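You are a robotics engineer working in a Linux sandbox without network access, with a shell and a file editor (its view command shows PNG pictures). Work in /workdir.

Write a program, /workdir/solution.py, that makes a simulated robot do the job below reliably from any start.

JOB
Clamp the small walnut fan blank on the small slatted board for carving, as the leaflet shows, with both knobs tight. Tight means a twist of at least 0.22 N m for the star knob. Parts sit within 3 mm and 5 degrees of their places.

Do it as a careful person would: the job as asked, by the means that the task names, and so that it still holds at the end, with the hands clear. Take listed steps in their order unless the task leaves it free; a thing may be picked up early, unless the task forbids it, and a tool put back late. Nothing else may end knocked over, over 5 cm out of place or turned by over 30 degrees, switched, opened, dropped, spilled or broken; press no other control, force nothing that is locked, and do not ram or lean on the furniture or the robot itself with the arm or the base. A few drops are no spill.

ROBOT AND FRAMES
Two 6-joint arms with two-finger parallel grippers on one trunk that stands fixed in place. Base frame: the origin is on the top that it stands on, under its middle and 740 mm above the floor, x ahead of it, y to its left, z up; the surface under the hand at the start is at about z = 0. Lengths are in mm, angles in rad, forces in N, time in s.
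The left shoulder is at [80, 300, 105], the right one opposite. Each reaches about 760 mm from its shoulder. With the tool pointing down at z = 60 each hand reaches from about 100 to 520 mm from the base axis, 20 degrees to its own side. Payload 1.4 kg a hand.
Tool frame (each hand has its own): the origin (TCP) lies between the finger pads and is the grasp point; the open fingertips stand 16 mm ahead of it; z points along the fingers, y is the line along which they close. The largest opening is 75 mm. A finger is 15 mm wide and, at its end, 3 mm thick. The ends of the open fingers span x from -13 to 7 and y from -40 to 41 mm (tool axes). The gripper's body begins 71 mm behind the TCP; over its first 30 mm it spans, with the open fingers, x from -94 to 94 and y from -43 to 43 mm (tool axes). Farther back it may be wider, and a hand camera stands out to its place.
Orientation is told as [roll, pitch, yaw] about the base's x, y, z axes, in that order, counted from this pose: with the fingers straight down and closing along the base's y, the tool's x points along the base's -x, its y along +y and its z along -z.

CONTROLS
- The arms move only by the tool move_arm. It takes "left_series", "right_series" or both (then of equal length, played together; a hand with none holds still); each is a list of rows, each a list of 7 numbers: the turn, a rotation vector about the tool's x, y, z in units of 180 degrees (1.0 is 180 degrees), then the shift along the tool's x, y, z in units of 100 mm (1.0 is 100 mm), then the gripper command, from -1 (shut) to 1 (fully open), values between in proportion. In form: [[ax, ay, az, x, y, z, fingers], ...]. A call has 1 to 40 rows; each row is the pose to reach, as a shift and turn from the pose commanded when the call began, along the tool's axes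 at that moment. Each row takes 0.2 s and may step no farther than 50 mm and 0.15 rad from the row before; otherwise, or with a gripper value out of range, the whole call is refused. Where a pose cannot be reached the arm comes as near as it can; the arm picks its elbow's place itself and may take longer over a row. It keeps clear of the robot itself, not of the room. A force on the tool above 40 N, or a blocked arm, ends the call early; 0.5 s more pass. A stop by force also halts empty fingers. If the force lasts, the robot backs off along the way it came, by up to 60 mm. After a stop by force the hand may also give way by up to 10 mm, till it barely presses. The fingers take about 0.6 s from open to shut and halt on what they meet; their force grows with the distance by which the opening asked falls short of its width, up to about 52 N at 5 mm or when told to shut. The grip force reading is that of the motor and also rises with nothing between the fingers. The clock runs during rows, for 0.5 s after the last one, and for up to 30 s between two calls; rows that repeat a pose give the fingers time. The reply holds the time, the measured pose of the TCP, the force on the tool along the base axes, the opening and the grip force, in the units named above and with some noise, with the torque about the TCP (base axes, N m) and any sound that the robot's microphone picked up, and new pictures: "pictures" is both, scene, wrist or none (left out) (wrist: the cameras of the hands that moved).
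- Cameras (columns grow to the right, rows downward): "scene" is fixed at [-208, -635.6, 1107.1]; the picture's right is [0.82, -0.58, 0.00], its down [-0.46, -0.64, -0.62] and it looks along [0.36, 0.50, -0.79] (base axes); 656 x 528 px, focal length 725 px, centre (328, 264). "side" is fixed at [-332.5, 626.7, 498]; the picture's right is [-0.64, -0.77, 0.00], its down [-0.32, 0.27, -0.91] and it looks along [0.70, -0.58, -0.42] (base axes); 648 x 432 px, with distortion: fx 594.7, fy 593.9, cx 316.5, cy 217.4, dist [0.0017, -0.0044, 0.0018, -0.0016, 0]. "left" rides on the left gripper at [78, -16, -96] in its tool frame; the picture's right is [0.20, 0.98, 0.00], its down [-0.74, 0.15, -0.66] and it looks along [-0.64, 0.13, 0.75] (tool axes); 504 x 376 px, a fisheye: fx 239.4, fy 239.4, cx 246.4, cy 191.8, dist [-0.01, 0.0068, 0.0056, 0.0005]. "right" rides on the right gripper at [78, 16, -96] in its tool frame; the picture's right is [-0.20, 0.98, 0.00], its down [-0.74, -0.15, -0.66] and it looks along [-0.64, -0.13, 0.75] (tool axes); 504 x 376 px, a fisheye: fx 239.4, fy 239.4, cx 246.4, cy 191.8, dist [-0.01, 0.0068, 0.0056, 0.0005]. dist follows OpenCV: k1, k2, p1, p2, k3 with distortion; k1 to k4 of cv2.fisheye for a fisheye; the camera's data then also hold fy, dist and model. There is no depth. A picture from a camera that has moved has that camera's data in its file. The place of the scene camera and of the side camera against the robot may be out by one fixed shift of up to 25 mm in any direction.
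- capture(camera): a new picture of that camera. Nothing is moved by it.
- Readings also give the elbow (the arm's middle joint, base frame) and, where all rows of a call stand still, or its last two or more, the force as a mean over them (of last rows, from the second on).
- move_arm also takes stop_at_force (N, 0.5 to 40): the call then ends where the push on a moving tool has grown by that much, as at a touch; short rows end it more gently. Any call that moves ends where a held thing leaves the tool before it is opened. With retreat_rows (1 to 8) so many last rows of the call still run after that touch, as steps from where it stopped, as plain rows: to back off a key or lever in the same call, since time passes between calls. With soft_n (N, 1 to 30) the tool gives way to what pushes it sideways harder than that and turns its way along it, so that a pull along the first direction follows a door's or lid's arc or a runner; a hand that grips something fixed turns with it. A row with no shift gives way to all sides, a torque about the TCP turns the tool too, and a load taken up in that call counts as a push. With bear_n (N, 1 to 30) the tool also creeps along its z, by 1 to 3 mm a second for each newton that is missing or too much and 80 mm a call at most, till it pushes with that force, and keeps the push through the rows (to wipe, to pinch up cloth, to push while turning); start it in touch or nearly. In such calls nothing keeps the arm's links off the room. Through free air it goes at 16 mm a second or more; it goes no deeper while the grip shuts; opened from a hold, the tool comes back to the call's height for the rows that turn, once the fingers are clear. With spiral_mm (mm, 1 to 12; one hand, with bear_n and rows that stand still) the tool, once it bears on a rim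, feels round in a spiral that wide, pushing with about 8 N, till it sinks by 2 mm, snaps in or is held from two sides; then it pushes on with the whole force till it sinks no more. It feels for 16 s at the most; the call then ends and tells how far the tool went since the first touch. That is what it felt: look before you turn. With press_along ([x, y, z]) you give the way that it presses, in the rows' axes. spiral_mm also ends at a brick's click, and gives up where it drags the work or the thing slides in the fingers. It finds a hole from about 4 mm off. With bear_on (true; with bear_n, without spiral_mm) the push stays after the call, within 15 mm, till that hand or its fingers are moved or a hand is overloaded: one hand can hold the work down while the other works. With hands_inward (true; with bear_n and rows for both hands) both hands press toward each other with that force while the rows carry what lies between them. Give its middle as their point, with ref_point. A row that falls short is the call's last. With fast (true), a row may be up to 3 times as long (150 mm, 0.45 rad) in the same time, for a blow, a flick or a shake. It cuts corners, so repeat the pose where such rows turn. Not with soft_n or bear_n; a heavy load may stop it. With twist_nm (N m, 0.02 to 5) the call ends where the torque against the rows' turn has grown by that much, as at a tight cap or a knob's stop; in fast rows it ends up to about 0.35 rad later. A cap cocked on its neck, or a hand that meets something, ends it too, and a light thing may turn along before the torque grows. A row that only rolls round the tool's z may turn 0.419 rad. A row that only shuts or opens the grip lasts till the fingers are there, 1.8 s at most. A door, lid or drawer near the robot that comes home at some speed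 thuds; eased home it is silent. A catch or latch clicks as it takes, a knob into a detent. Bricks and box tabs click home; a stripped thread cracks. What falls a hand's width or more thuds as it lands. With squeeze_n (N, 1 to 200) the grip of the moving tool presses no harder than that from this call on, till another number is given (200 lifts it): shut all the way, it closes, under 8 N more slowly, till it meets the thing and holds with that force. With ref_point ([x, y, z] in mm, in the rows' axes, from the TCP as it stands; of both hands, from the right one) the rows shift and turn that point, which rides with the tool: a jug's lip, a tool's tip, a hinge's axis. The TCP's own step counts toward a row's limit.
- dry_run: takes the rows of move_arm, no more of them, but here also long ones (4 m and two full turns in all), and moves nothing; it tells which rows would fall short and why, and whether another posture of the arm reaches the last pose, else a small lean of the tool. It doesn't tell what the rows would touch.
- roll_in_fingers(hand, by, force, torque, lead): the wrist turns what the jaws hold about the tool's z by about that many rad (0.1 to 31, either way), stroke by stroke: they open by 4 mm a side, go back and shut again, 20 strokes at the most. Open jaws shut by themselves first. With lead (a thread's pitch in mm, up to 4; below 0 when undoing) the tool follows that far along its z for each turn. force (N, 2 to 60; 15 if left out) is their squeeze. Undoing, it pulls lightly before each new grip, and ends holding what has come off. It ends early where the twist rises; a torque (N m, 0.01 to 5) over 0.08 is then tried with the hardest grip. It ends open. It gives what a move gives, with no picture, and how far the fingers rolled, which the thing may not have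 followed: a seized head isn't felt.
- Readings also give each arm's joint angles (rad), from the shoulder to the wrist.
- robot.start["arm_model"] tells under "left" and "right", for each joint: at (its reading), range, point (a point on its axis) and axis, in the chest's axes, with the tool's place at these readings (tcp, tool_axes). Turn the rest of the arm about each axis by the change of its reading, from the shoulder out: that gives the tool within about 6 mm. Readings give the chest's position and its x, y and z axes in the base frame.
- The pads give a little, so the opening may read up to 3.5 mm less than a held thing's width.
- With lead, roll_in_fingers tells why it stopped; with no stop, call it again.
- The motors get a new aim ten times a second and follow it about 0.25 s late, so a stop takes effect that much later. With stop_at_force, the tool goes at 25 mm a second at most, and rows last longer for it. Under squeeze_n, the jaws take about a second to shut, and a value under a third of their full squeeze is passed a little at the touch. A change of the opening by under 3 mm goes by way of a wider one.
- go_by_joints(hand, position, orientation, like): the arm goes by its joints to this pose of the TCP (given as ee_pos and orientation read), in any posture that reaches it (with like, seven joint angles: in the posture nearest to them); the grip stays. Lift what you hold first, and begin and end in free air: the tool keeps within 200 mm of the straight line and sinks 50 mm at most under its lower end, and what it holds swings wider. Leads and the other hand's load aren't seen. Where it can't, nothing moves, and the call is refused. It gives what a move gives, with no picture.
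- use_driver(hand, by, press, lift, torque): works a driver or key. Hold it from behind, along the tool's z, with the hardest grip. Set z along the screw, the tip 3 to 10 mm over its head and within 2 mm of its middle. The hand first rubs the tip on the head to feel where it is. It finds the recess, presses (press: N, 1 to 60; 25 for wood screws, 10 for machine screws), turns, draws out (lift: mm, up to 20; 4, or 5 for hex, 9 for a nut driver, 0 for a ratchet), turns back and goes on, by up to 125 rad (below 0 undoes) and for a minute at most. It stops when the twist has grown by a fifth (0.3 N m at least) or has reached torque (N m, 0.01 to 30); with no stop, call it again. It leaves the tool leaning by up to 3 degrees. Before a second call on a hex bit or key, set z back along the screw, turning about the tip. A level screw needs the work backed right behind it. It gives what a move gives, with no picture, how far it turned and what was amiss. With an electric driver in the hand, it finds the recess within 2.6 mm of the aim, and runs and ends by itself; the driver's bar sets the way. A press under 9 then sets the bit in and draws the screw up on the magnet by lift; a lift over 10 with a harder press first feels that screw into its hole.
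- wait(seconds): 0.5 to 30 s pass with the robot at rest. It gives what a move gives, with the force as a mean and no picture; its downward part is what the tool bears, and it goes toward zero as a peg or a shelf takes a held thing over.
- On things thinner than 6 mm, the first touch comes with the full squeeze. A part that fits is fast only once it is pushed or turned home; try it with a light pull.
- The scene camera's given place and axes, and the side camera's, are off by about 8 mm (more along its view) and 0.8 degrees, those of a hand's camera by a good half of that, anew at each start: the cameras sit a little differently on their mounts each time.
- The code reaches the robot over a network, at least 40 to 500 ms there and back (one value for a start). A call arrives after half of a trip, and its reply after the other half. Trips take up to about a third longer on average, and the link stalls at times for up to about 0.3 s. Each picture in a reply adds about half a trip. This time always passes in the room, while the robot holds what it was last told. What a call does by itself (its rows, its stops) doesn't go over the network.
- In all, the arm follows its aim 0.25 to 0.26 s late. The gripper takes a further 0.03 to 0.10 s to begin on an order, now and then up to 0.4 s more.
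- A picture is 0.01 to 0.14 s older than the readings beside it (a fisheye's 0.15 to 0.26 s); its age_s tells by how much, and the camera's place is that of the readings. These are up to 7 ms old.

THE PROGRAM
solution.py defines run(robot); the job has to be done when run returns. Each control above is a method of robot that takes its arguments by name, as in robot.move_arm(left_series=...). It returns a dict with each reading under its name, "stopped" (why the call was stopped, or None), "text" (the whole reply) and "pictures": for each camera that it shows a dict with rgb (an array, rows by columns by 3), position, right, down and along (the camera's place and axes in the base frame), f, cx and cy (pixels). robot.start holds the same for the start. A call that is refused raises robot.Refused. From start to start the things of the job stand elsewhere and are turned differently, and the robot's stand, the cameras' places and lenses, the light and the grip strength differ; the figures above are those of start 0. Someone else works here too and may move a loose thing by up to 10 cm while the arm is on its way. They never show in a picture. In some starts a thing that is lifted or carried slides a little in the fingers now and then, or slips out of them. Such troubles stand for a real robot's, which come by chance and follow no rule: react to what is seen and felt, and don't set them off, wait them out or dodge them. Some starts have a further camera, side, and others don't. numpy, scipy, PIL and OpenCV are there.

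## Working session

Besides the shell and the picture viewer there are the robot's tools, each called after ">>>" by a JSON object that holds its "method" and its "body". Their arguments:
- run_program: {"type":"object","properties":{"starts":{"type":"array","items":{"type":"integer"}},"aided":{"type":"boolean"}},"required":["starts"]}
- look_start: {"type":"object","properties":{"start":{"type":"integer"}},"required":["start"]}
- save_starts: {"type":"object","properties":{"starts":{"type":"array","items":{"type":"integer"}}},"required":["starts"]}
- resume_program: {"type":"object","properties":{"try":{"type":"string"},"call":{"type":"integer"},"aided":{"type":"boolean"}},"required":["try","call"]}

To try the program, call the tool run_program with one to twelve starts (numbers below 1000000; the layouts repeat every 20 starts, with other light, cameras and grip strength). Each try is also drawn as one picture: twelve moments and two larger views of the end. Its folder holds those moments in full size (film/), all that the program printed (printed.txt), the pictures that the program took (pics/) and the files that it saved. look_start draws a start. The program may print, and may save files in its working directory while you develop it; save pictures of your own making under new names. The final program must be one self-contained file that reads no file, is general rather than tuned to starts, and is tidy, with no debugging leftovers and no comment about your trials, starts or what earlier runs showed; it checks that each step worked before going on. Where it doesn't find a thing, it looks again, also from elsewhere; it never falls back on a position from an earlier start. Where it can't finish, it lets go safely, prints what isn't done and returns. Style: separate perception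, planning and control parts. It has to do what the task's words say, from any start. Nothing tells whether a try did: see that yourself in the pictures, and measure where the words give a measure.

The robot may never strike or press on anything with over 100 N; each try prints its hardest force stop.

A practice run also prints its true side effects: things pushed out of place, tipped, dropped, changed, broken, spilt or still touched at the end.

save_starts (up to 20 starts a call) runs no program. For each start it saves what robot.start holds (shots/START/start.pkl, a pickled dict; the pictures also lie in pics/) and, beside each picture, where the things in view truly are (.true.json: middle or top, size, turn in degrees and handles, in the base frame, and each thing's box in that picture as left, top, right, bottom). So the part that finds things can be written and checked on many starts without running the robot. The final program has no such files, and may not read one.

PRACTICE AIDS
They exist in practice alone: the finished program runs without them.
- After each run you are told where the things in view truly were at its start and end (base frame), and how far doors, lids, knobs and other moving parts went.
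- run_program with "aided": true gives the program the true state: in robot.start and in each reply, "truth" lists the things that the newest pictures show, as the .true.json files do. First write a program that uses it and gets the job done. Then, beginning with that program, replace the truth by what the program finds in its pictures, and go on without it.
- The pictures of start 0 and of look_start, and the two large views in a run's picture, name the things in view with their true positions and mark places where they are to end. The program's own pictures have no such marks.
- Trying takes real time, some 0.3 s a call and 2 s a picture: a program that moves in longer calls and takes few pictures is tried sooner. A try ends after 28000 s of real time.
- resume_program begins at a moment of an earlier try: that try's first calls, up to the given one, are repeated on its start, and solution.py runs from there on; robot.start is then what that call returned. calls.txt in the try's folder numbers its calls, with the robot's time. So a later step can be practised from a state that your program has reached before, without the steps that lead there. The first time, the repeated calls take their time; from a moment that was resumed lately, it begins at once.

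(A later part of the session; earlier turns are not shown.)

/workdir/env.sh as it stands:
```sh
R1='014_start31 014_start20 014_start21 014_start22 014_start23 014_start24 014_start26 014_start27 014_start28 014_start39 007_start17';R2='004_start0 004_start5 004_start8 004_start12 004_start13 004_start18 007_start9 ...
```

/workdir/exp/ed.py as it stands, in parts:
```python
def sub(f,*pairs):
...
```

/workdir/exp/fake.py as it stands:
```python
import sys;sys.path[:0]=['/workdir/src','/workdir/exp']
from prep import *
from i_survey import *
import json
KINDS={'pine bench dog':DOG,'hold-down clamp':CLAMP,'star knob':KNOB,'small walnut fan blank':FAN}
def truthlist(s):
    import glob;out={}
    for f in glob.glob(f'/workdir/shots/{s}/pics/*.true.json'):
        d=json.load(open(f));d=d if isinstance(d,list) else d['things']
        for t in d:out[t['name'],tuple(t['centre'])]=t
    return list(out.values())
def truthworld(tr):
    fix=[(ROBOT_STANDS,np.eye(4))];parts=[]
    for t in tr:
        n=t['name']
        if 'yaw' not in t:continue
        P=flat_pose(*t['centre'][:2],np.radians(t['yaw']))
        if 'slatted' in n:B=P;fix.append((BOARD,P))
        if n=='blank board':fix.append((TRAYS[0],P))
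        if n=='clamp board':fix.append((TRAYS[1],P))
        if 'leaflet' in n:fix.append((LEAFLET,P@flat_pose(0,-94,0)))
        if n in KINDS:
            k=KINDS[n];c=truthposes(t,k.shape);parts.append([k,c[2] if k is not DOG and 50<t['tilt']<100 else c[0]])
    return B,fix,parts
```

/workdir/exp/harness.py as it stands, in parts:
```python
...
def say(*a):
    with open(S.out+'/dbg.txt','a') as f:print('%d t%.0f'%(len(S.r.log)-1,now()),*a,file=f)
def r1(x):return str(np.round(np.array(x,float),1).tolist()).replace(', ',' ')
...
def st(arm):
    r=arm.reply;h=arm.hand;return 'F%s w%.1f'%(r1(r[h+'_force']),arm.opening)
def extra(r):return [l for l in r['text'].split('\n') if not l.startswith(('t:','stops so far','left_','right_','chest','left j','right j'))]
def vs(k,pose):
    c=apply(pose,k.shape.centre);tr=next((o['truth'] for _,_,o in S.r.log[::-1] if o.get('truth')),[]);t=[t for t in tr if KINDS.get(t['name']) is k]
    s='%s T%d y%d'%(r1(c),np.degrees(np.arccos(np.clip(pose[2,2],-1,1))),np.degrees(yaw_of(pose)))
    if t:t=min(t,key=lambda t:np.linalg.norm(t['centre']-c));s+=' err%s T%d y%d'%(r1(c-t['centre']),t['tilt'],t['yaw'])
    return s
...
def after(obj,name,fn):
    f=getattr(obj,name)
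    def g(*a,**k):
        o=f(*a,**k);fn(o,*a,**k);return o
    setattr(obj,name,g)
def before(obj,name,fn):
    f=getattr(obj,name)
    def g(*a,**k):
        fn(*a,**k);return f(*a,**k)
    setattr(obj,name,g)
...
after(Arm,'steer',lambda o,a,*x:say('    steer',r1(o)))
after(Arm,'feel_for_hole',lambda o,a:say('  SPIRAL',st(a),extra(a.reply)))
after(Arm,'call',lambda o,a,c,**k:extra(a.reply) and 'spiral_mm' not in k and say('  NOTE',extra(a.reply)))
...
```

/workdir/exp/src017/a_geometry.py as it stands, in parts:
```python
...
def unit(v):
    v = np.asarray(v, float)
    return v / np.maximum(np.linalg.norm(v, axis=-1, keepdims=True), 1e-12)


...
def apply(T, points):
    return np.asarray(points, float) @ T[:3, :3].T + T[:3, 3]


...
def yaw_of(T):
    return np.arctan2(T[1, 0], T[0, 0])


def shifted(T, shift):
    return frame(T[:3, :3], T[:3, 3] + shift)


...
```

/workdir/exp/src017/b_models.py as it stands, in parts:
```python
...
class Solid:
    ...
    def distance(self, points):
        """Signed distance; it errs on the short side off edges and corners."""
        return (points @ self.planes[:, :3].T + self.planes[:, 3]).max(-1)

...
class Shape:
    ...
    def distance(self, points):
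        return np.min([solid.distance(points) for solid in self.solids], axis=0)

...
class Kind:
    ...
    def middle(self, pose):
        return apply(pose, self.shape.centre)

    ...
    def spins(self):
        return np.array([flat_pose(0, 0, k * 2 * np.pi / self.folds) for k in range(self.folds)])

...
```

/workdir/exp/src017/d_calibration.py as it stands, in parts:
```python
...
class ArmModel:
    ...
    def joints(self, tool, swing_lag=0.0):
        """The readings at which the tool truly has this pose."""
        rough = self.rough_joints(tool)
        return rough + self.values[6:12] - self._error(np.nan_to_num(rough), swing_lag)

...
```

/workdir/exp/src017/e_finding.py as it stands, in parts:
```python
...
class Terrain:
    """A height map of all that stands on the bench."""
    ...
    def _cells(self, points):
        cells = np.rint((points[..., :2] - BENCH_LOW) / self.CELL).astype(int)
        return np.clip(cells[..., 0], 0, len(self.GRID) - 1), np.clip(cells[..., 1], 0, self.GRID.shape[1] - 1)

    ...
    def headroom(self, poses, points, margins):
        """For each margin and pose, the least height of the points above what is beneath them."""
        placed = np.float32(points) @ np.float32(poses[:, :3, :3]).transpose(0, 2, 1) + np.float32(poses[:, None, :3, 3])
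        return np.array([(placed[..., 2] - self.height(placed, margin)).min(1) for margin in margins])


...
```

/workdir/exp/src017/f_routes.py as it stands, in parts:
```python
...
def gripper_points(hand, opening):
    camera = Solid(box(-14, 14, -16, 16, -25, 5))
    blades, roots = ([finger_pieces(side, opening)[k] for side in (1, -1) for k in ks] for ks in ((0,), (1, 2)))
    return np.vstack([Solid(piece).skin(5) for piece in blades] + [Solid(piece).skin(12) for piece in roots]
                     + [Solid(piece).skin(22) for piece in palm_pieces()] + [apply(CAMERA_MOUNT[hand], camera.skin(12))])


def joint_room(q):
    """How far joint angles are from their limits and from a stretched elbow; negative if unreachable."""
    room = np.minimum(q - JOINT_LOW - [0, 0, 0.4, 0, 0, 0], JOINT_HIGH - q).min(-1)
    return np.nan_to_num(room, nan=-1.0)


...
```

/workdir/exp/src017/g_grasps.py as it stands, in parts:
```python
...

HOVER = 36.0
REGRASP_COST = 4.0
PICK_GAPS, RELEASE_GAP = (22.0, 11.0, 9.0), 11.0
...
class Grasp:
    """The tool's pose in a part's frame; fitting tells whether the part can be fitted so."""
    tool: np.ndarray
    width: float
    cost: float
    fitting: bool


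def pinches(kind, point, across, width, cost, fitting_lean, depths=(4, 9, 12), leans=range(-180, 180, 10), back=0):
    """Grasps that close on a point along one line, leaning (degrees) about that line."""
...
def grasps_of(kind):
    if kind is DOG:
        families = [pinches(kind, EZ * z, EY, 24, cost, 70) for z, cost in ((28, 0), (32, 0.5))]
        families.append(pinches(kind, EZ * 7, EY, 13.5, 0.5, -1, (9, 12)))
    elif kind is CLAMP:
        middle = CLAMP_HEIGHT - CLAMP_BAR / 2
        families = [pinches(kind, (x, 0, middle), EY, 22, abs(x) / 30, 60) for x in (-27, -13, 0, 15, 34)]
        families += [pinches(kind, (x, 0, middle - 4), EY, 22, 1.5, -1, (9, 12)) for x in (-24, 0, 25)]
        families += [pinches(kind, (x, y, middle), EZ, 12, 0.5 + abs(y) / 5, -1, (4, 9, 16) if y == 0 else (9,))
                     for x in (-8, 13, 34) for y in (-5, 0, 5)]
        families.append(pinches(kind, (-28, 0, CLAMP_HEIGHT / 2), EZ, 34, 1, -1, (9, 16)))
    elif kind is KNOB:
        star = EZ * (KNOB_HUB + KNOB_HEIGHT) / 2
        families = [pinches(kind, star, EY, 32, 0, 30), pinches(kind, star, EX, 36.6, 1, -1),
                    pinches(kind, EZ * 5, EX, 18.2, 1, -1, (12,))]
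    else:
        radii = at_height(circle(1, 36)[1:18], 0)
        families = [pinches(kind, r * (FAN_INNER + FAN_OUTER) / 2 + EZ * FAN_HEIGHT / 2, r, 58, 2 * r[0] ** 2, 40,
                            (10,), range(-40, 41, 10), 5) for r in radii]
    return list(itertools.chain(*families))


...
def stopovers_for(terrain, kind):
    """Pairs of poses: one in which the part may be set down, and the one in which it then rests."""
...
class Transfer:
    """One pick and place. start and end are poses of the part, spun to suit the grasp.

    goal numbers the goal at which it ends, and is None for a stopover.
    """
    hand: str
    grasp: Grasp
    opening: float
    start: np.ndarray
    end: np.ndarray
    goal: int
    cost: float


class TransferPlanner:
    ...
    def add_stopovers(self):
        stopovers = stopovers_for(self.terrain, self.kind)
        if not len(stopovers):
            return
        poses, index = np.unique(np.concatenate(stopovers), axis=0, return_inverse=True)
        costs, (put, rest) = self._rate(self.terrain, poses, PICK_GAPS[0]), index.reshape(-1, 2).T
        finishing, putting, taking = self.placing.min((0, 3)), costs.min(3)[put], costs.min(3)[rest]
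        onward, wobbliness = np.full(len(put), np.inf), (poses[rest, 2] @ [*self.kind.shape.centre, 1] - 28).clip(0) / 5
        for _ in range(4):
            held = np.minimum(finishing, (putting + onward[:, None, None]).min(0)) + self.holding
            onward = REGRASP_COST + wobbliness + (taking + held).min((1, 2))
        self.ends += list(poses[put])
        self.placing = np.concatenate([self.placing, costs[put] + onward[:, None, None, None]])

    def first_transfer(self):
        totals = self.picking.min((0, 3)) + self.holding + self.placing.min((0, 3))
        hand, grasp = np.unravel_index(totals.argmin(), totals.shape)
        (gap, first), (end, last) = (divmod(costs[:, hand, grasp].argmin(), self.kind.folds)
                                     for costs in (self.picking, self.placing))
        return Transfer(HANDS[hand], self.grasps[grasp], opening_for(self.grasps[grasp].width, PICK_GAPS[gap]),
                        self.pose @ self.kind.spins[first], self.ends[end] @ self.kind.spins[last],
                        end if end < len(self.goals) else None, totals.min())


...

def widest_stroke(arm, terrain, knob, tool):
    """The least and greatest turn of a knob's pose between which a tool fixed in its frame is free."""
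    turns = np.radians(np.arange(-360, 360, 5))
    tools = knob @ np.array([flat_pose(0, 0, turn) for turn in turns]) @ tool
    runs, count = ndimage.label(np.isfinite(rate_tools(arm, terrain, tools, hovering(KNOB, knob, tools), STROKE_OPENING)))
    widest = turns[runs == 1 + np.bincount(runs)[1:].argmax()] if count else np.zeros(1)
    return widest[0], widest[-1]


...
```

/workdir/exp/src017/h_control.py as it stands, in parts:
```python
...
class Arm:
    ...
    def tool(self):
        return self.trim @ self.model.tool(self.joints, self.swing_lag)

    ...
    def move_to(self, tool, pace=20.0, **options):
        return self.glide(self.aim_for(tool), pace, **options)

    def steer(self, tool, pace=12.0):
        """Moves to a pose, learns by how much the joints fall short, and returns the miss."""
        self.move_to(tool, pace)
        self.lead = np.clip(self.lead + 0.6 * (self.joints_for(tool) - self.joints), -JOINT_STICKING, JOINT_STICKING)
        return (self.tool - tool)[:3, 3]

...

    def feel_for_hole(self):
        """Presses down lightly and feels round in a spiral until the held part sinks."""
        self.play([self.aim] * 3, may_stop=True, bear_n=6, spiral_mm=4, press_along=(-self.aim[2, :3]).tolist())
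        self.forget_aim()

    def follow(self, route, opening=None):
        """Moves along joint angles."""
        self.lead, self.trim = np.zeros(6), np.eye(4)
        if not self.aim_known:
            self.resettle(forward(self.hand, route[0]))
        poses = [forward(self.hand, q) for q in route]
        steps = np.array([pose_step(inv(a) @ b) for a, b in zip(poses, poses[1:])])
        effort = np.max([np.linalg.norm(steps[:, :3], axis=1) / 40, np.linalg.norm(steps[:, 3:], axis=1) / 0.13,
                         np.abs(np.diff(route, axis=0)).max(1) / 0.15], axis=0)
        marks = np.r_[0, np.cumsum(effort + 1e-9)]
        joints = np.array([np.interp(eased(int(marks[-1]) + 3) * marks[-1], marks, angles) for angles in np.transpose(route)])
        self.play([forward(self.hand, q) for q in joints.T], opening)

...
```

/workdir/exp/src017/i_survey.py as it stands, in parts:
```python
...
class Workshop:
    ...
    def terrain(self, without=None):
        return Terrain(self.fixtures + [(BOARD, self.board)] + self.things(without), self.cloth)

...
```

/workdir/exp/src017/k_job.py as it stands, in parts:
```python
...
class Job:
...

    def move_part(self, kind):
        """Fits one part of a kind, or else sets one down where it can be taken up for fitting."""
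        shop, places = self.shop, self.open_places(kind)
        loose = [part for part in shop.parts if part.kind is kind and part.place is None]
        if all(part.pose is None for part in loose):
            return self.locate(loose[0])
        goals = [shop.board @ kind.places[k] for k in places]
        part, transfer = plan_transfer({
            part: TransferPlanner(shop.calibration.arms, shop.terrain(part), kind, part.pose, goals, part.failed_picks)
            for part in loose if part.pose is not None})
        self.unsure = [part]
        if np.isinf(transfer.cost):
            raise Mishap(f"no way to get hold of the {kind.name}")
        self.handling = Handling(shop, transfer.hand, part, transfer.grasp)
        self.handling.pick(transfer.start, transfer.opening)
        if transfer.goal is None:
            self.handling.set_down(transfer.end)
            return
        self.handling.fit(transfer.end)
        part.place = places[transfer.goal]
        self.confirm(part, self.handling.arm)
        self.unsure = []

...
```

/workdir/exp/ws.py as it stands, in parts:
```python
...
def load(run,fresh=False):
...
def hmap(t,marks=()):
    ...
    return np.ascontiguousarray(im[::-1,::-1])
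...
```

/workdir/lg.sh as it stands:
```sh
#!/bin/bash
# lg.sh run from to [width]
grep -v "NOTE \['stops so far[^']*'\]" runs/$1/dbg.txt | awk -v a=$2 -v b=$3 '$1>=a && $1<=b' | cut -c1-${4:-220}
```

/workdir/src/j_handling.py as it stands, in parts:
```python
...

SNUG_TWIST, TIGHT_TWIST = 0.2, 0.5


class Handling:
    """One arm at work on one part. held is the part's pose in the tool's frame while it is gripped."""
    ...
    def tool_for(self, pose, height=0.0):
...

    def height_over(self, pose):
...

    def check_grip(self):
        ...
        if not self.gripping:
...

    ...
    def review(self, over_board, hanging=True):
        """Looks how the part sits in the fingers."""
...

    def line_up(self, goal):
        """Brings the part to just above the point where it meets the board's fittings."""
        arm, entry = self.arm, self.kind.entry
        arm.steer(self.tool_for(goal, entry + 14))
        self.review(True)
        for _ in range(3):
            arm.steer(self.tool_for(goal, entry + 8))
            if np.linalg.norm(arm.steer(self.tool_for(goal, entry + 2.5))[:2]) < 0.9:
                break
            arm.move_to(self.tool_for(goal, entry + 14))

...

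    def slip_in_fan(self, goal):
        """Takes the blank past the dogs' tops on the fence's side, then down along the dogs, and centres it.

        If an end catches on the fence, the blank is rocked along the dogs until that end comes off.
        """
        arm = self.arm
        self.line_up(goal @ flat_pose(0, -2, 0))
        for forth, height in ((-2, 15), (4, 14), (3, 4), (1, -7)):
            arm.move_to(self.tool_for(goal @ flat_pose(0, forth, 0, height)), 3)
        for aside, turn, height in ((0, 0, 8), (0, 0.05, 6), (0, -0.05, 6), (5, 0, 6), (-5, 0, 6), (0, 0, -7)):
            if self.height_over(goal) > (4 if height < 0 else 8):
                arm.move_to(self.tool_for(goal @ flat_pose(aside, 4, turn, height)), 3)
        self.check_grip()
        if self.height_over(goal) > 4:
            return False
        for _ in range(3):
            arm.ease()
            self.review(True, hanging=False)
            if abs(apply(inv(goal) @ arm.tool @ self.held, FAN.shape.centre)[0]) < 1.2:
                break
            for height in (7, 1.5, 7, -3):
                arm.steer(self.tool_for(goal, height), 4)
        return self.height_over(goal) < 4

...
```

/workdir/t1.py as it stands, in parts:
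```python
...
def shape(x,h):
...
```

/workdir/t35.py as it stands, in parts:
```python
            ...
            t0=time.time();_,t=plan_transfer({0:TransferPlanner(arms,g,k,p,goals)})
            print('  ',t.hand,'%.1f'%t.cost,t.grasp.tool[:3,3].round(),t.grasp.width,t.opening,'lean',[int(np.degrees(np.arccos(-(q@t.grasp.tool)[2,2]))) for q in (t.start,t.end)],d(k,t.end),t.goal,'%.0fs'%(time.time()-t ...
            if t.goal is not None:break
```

View /workdir/v/m.png

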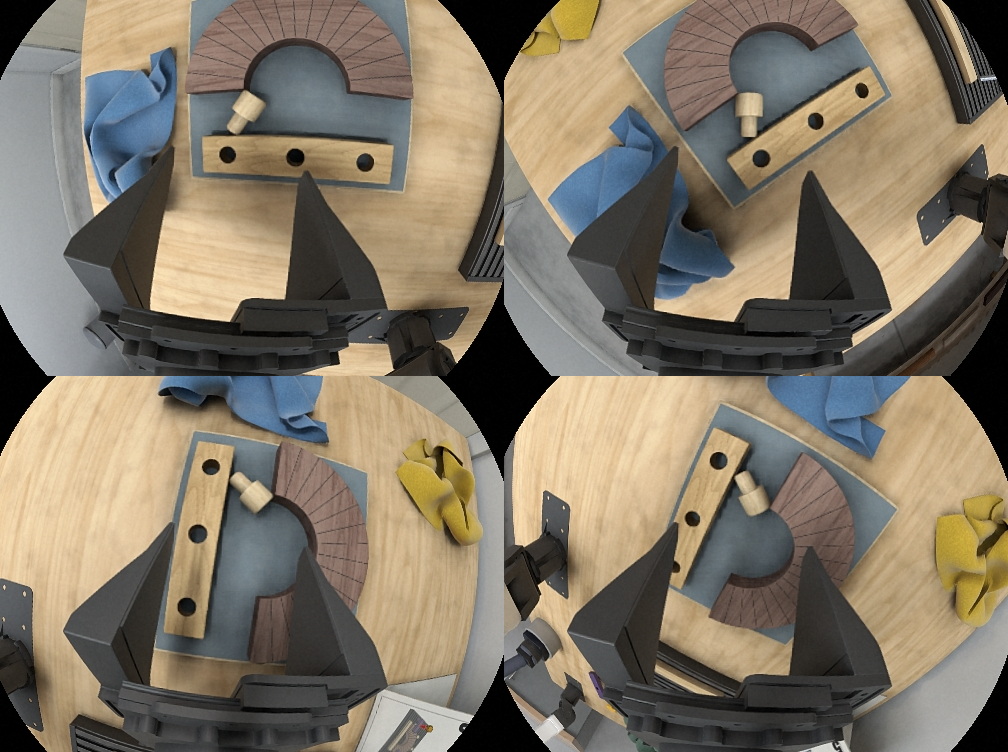

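```bash
cd /workdir && . ./env.sh && ./lg.sh 017_start45 238 262 170; ./lg.sh 017_start45 140 160 170; cat > t37.py <<'EOF'
import sys;sys.path.insert(0,'exp')
from hc import *
from ws import hmap
c=[c for c in cases.load('017_start52','plan') if c['n']==147][0]
arms,g,k,p,goals,sh=c['args']
for name,z,w in (('head',28,24),('head',24,24),('head',21,24),('peg',7,13.5),('peg',10,13.5)):
  for depth in (9,12,14):
    G=list(pinches(k,EZ*z,EY,w,0,70,(depth,)))
    if not G:continue
    T=(p@k.spins@np.array([x.tool for x in G])[:,None]).reshape(-1,4,4);T=T[(T[:,2,2]<-.3)&(abs(T[:,2,1])<.55)]
    ok=joint_room(arms['left'].joints(T))>0.02
    print(name,z,depth,len(T),ok.sum(),[(gap,g.headroom(T[ok],gripper_points('left',w+gap),(0,2,4)).max(1).round(1).tolist()) for gap in (7,9,11)])
i,j=g._cells(k.middle(p));im=hmap(Terrain([(k.shape,p)],g.heights))[::-1,::-1][i-40:i+40,j-40:j+40][::-1,::-1];cv2.imwrite('v/m.png',cv2.resize(im,None,fx=6,fy=6,interpolation=0)[...,::-1])
EOF
python3 t37.py
```

```text
238 t423   sight fan blank 2 q0.76/104 moved [0.1 0.0 0.4] [398.3 320.7 19.9] T0 y-89 err[0.3 0.7 -0.1] T0 y-90
239 t425   gripped F[1.6 -0.4 1.2] w58.1
241 t428   NOTE ['stopped in row 3 (left hand): the held thing left the tool; the commanded pose is now the measured one']
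241 t428 MISHAP stopped in row 3 (left hand): the held thing left the tool; the commanded pose is now the measured one
259 t456   finds fan blank [398.4 319.2 62.2] e0.65 [392.4 324.5 18.8] T0
259 t456 FOUND fan blank [392.4 324.5 18.8] T0 y-89 err[-0.6 0.5 -1.1] T0 y-90
259 t456    inplace False [-294.7 47.0 -19.0] [0.0 0.0 0.5]
259 t456 PLAN fan blank left goal 0 cost1.8 g [-29.3 65.9 20.8] [0.0 0.0 -1.0] w 58 75.0 from [392.4 324.5 18.8] T0 y-89 to [345.1 29.9 37.8] T0 y-90
262 t461   sight fan blank 1 q0.84/69 moved [0.5 0.4 0.6] [392.9 324.9 19.5] T0 y-89 err[-0.1 0.9 -0.5] T0 y-90
145 t253   sight bench dog 1 q0.15/9 moved [-1.8 -1.7 0.0] [169.4 216.4 12.0] T90 y-138 err[-63.6 -70.6 0.0] T90 y-153
145 t253 MISHAP the bench dog is not where it was
158 t276   finds bench dog [171.3 218.1 12.0] e0.33 [232.1 289.1 12.0] T90
head 28 9 284 180 [(7, [-2.0999999046325684, -5.400000095367432, -7.300000190734863]), (9, [-4.900000095367432, -4.900000095367432, -6.900000095367432]), (11, [-5.400000095367432, -6.0, -7.0])]
head 28 12 284 178 [(7, [0.8999999761581421, -3.799999952316284, -4.699999809265137]), (9, [-1.100000023841858, -2.4000000953674316, -3.299999952316284]), (11, [-2.4000000953674316, -2.9000000953674316, -3.700000047683716])]
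head 28 14 284 176 [(7, [2.700000047683716, 1.100000023841858, -2.9000000953674316]), (9, [1.600000023841858, -0.30000001192092896, -2.4000000953674316]), (11, [0.10000000149011612, -1.2000000476837158, -1.899999976158142])]
head 24 9 284 184 [(7, [-2.200000047683716, -2.200000047683716, -2.299999952316284]), (9, [-0.6000000238418579, -2.9000000953674316, -7.0]), (11, [-1.5, -4.5, -7.0])]
head 24 12 284 182 [(7, [0.4000000059604645, 0.20000000298023224, -4.599999904632568]), (9, [2.299999952316284, -0.10000000149011612, -2.700000047683716]), (11, [1.399999976158142, -1.899999976158142, -3.9000000953674316])]
head 24 14 284 180 [(7, [4.199999809265137, 1.899999976158142, -1.0]), (9, [4.199999809265137, 1.600000023841858, -1.0]), (11, [3.299999952316284, 0.10000000149011612, -2.200000047683716])]
head 21 9 284 186 [(7, [-0.10000000149011612, -2.0999999046325684, -7.400000095367432]), (9, [-1.399999976158142, -2.4000000953674316, -7.099999904632568]), (11, [-1.7999999523162842, -3.0, -7.800000190734863])]
head 21 12 284 180 [(7, [2.0999999046325684, -0.800000011920929, -4.599999904632568]), (9, [2.299999952316284, -1.7000000476837158, -3.4000000953674316]), (11, [1.100000023841858, -1.399999976158142, -3.0999999046325684])]
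head 21 14 284 180 [(7, [3.200000047683716, 0.5, -2.4000000953674316]), (9, [4.199999809265137, 0.20000000298023224, -0.30000001192092896]), (11, [3.0, 0.5, -1.5])]
peg 7 9 132 104 [(7, [-5.800000190734863, -8.300000190734863, -11.100000381469727]), (9, [-8.899999618530273, -11.0, -11.800000190734863]), (11, [-7.800000190734863, -11.300000190734863, -12.0])]
peg 7 12 142 110 [(7, [-4.900000095367432, -7.400000095367432, -9.199999809265137]), (9, [-7.099999904632568, -7.099999904632568, -9.300000190734863]), (11, [-6.900000095367432, -8.399999618530273, -9.0])]
peg 7 14 162 124 [(7, [4.800000190734863, -4.599999904632568, -7.300000190734863]), (9, [-4.300000190734863, -4.300000190734863, -7.199999809265137]), (11, [-4.099999904632568, -6.300000190734863, -7.0])]
peg 10 9 10 8 [(7, [-1.899999976158142, -8.699999809265137, -11.199999809265137]), (9, [-8.0, -11.0, -11.0]), (11, [-9.199999809265137, -10.699999809265137, -11.300000190734863])]
peg 10 12 72 52 [(7, [1.0, -3.299999952316284, -8.300000190734863]), (9, [1.2000000476837158, -8.100000381469727, -8.100000381469727]), (11, [-4.300000190734863, -7.800000190734863, -8.399999618530273])]
peg 10 14 112 86 [(7, [3.0999999046325684, 2.9000000953674316, -6.400000095367432]), (9, [3.0999999046325684, -6.199999809265137, -6.199999809265137]), (11, [-4.699999809265137, -5.900000095367432, -6.5])]
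```

View /workdir/v/m.png

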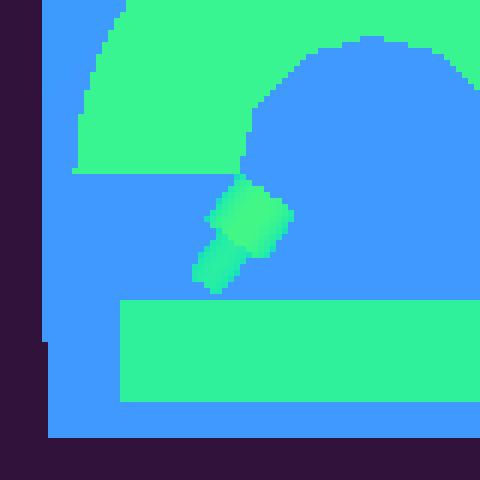

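```bash
cd /workdir && . ./env.sh && PYTHONPATH=exp python3 - <<'EOF'
from ed import sub
sub('g_grasps.py','((28, 0), (32, 0.5))]','((28, 0), (32, 0.5), (24, 0.7))]',
'''def widest_stroke(''','''def plan_clearing(arms, terrain, kind, pose, point):
    """The transfer that sets a part down well away from a point; None if there is none."""
    ends = [end for end, _ in stopovers_for(terrain, kind) if kind.shape.distance(apply(inv(end), point)) > FINGER_ROOM]
    transfer = TransferPlanner(arms, terrain, kind, pose, ends).first_transfer() if ends else None
    return replace(transfer, goal=None) if transfer and np.isfinite(transfer.cost) else None


def widest_stroke(''','HOVER = 36.0\n','HOVER, FINGER_ROOM = 36.0, 50.0\n',
'''    goal numbers the goal at which it ends, and is None for a stopover.
''','''    goal numbers the goal at which it ends, and is None for a stopover. cramped tells that
    the fingers cannot open wide round the part.
''','''    cost: float


class TransferPlanner''','''    cost: float
    cramped: bool


class TransferPlanner''','else None, totals.min())','else None, totals.min(), gap > 0)')
sub('k_job.py','''        self.unsure = [part]
        if np.isinf(transfer.cost):
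''','''        if np.isinf(transfer.cost) or transfer.cramped and part.failed_picks:
            part, transfer = self.clearing_for(part) or (part, transfer)
        self.unsure = [part]
        if np.isinf(transfer.cost):
''','''    def move_part(self, kind):
        """Fits one part of a kind, or else sets one down where it can be taken up for fitting."""
''','''    def clearing_for(self, part):
        """A loose part that hems this one in, and the transfer that takes it away; None if there is none."""
        shop = self.shop
        gaps = {other: other.kind.shape.distance(apply(inv(other.pose), part.centre)) for other in shop.parts
                if other is not part and other.place is None and other.pose is not None}
        for other in sorted((other for other in gaps if gaps[other] < FINGER_ROOM), key=gaps.get):
            if transfer := plan_clearing(shop.calibration.arms, shop.terrain(other), other.kind, other.pose, part.centre):
                return other, transfer
        return None

    def move_part(self, kind):
        """Fits one part of a kind, or else sets a part down elsewhere so that one can be fitted later."""
''')
sub('j_handling.py',('    def line_up(','    def slip_in_fan('),'''    def close_in(self, goal):
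        """Brings the part to just above the point where it meets the board's fittings."""
        arm, entry = self.arm, self.kind.entry
        for _ in range(3):
            arm.move_to(self.tool_for(goal, entry + 14))
            arm.steer(self.tool_for(goal, entry + 8))
            if np.linalg.norm(arm.steer(self.tool_for(goal, entry + 2.5))[:2]) < 0.9:
                break

    def line_up(self, goal):
        self.arm.steer(self.tool_for(goal, self.kind.entry + 14))
        self.review(True)
        self.close_in(goal)

    def slip_on(self, goal):
        """Lowers the part with a light push, and tells whether it is down.

        Where it comes to rest on a rim, it is lifted and tried a little to the side.
        """
        arm, entry = self.arm, self.kind.entry
        self.line_up(goal)
        closing = unit(arm.tool[:3, 1] * [1, 1, 0])
        for along, across in PROBES:
            target = shifted(goal, along * np.cross(closing, EZ) + across * closing)
            if along or across:
                self.close_in(target)
            arm.move_to(self.tool_for(target, entry - 13), 3)
            if np.linalg.norm((arm.tool @ self.held - goal)[:2, 3]) > 10:
                break
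            if self.height_over(goal) < entry - 3:
                arm.move_to(self.tool_for(target, -8), 4)
            self.check_grip()
            if self.height_over(goal) < entry - 7:
                return True
        return False

''','''SNUG_TWIST, TIGHT_TWIST = 0.2, 0.5
''','''SNUG_TWIST, TIGHT_TWIST = 0.2, 0.5
# Offsets at which a hole is tried: along the pads, where a held part's place is least sure, and across them.
PROBES = ((0, 0), (2, 0), (-2, 0), (0, 2), (0, -2), (4, 0), (-4, 0))
''')
sub('h_control.py',('    def feel_for_hole(','    def follow('),'')
sub('exp/harness.py',"after(Arm,'feel_for_hole',lambda o,a:say('  SPIRAL',st(a),extra(a.reply)))","before(Handling,'close_in',lambda h,g:say('  SPIRAL',r1(g[:3,3])))\nafter(Job,'clearing_for',lambda o,j,p:say('CLEARING',o and (o[0].kind.name,o[1].hand,vs(o[0].kind,o[1].end))))")
EOF
python3 build.py dev; sed -i 's/np.arccos(-(q@t.grasp.tool)\[2,2\])/np.arccos(min(1,-(q@t.grasp.tool)[2,2]))/' t35.py; python3 t35.py 017_start52,133 017_start52,147
cat > sm.sh <<'EOF'
#!/bin/bash
# sm.sh PREFIX : one-line story of each run (. = probe, T/F = insertion result, ~ stopover, A sweep)
for d in runs/$1*; do echo -n "${d##*start}: "; grep -E "PLAN|home|thread|SPIRAL|MISHAP|ANYWH|CLEARING|SLID|CRASH|END" $d/dbg.txt | awk '{if($3=="PLAN")printf "|%s%s",substr($4,1,1),($0~/None/?"~":""); else if($3=="MISHAP") printf " M%s(%s)",$1,$NF; else if($3=="SPIRAL") printf "."; else if($3=="ANYWHERE") printf "A"; else if($3=="inhand") printf "<slid%s>",$1; else if($3=="CLEARING"||$3=="CRASH"||$3=="END") printf " %s%s",$3,$4; else printf "%s",substr($4,1,1)}'| cut -c1-300; done
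EOF
chmod +x sm.sh
cat > t38.py <<'EOF'
import sys;sys.path.insert(0,'exp')
from hc import *
F=[c for c in cases.load('017_start52','find') if c['n']<90];c=[c for c in cases.load('017_start52','plan') if c['n']==147][0]
arms,g,k,p,goals,sh=c['args'];fan=F[0]['out'][0].pose
g=Terrain([(k.shape,p)]+F[-1]['args'][3][1:],F[0]['args'][2].heights)
t0=time.time();t=plan_clearing(arms,g,FAN,fan,k.middle(p));print(t and (t.hand,t.cost,FAN.middle(t.end),np.degrees(yaw_of(t.end))),time.time()-t0,len(stopovers_for(g,FAN)))
EOF
python3 t38.py
```

```text
built ok
017_start52,133 718 [316. 529.  20.] down[ 1.  0. -0.] y-34
   left 20.8 [-10.   0.  18.] 24 33.0 lean [29, 7] [200.  20.  18.] down[ 0.9 -0.   0.4] y-30 None 16s
   right 7.9 [ 8.  0. 25.] 24 46.0 lean [2, 2] [ 330. -160.   27.] down[-0.9 -0.   0.4] y-120 None 15s
   right 7.7 [ 8.  0. 25.] 24 46.0 lean [2, 2] [ 330. -160.   27.] down[-0.9 -0.   0.4] y-120 None 16s
   right 7.7 [ 8.  0. 25.] 24 46.0 lean [2, 2] [ 330. -160.   27.] down[-0.9 -0.   0.4] y-120 None 16s
   right 7.7 [ 8.  0. 25.] 24 46.0 lean [2, 2] [ 330. -160.   27.] down[-0.9 -0.   0.4] y-120 None 17s
017_start52,147 718 [315. 528.  20.] down[1. 0. 0.] y-34
   left 21.5 [-12.   0.  22.] 24 33.0 lean [17, 12] [200.  20.  18.] down[ 0.9 -0.   0.4] y-30 None 16s
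   right 7.9 [ 8.  0. 25.] 24 46.0 lean [2, 2] [ 330. -160.   27.] down[-0.9 -0.   0.4] y-120 None 16s
   right 7.7 [ 8.  0. 25.] 24 46.0 lean [2, 2] [ 330. -160.   27.] down[-0.9 -0.   0.4] y-120 None 15s
   right 7.7 [ 8.  0. 25.] 24 46.0 lean [2, 2] [ 330. -160.   27.] down[-0.9 -0.   0.4] y-120 None 16s
   right 7.7 [ 8.  0. 25.] 24 46.0 lean [2, 2] [ 330. -160.   27.] down[-0.9 -0.   0.4] y-120 None 17s
('left', np.float64(2.003205944018098), array([380.  , 310.  ,  10.85]), np.float64(180.0)) 0.7755837440490723 3
```

```bash
cd /workdir && . ./env.sh && PYTHONPATH=exp python3 - <<'EOF'
from ed import sub
sub('g_grasps.py','''cramped tells that
    the fingers cannot open wide round the part.''','''cramped tells, from 0
    to 2, how little room the fingers have round the part.''','cramped: bool','cramped: int','totals.min(), gap > 0)','totals.min(), gap)',
'''        onward, wobbliness = np.full(len(put), np.inf), (poses[rest, 2] @ [*self.kind.shape.centre, 1] - 28).clip(0) / 5
''','''        wobbliness = (poses[rest, 2] @ [*self.kind.shape.centre, 1] - 28).clip(0) / 5 + 0.7 * (put != rest)
        onward = np.full(len(put), np.inf)
''')
sub('k_job.py','transfer.cramped and part.failed_picks:','transfer.cramped >= (1 if part.failed_picks else 2):')
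EOF
python3 build.py dev; rm -rf exp/src018; cp -r src exp/src018
```

```text
built ok
```

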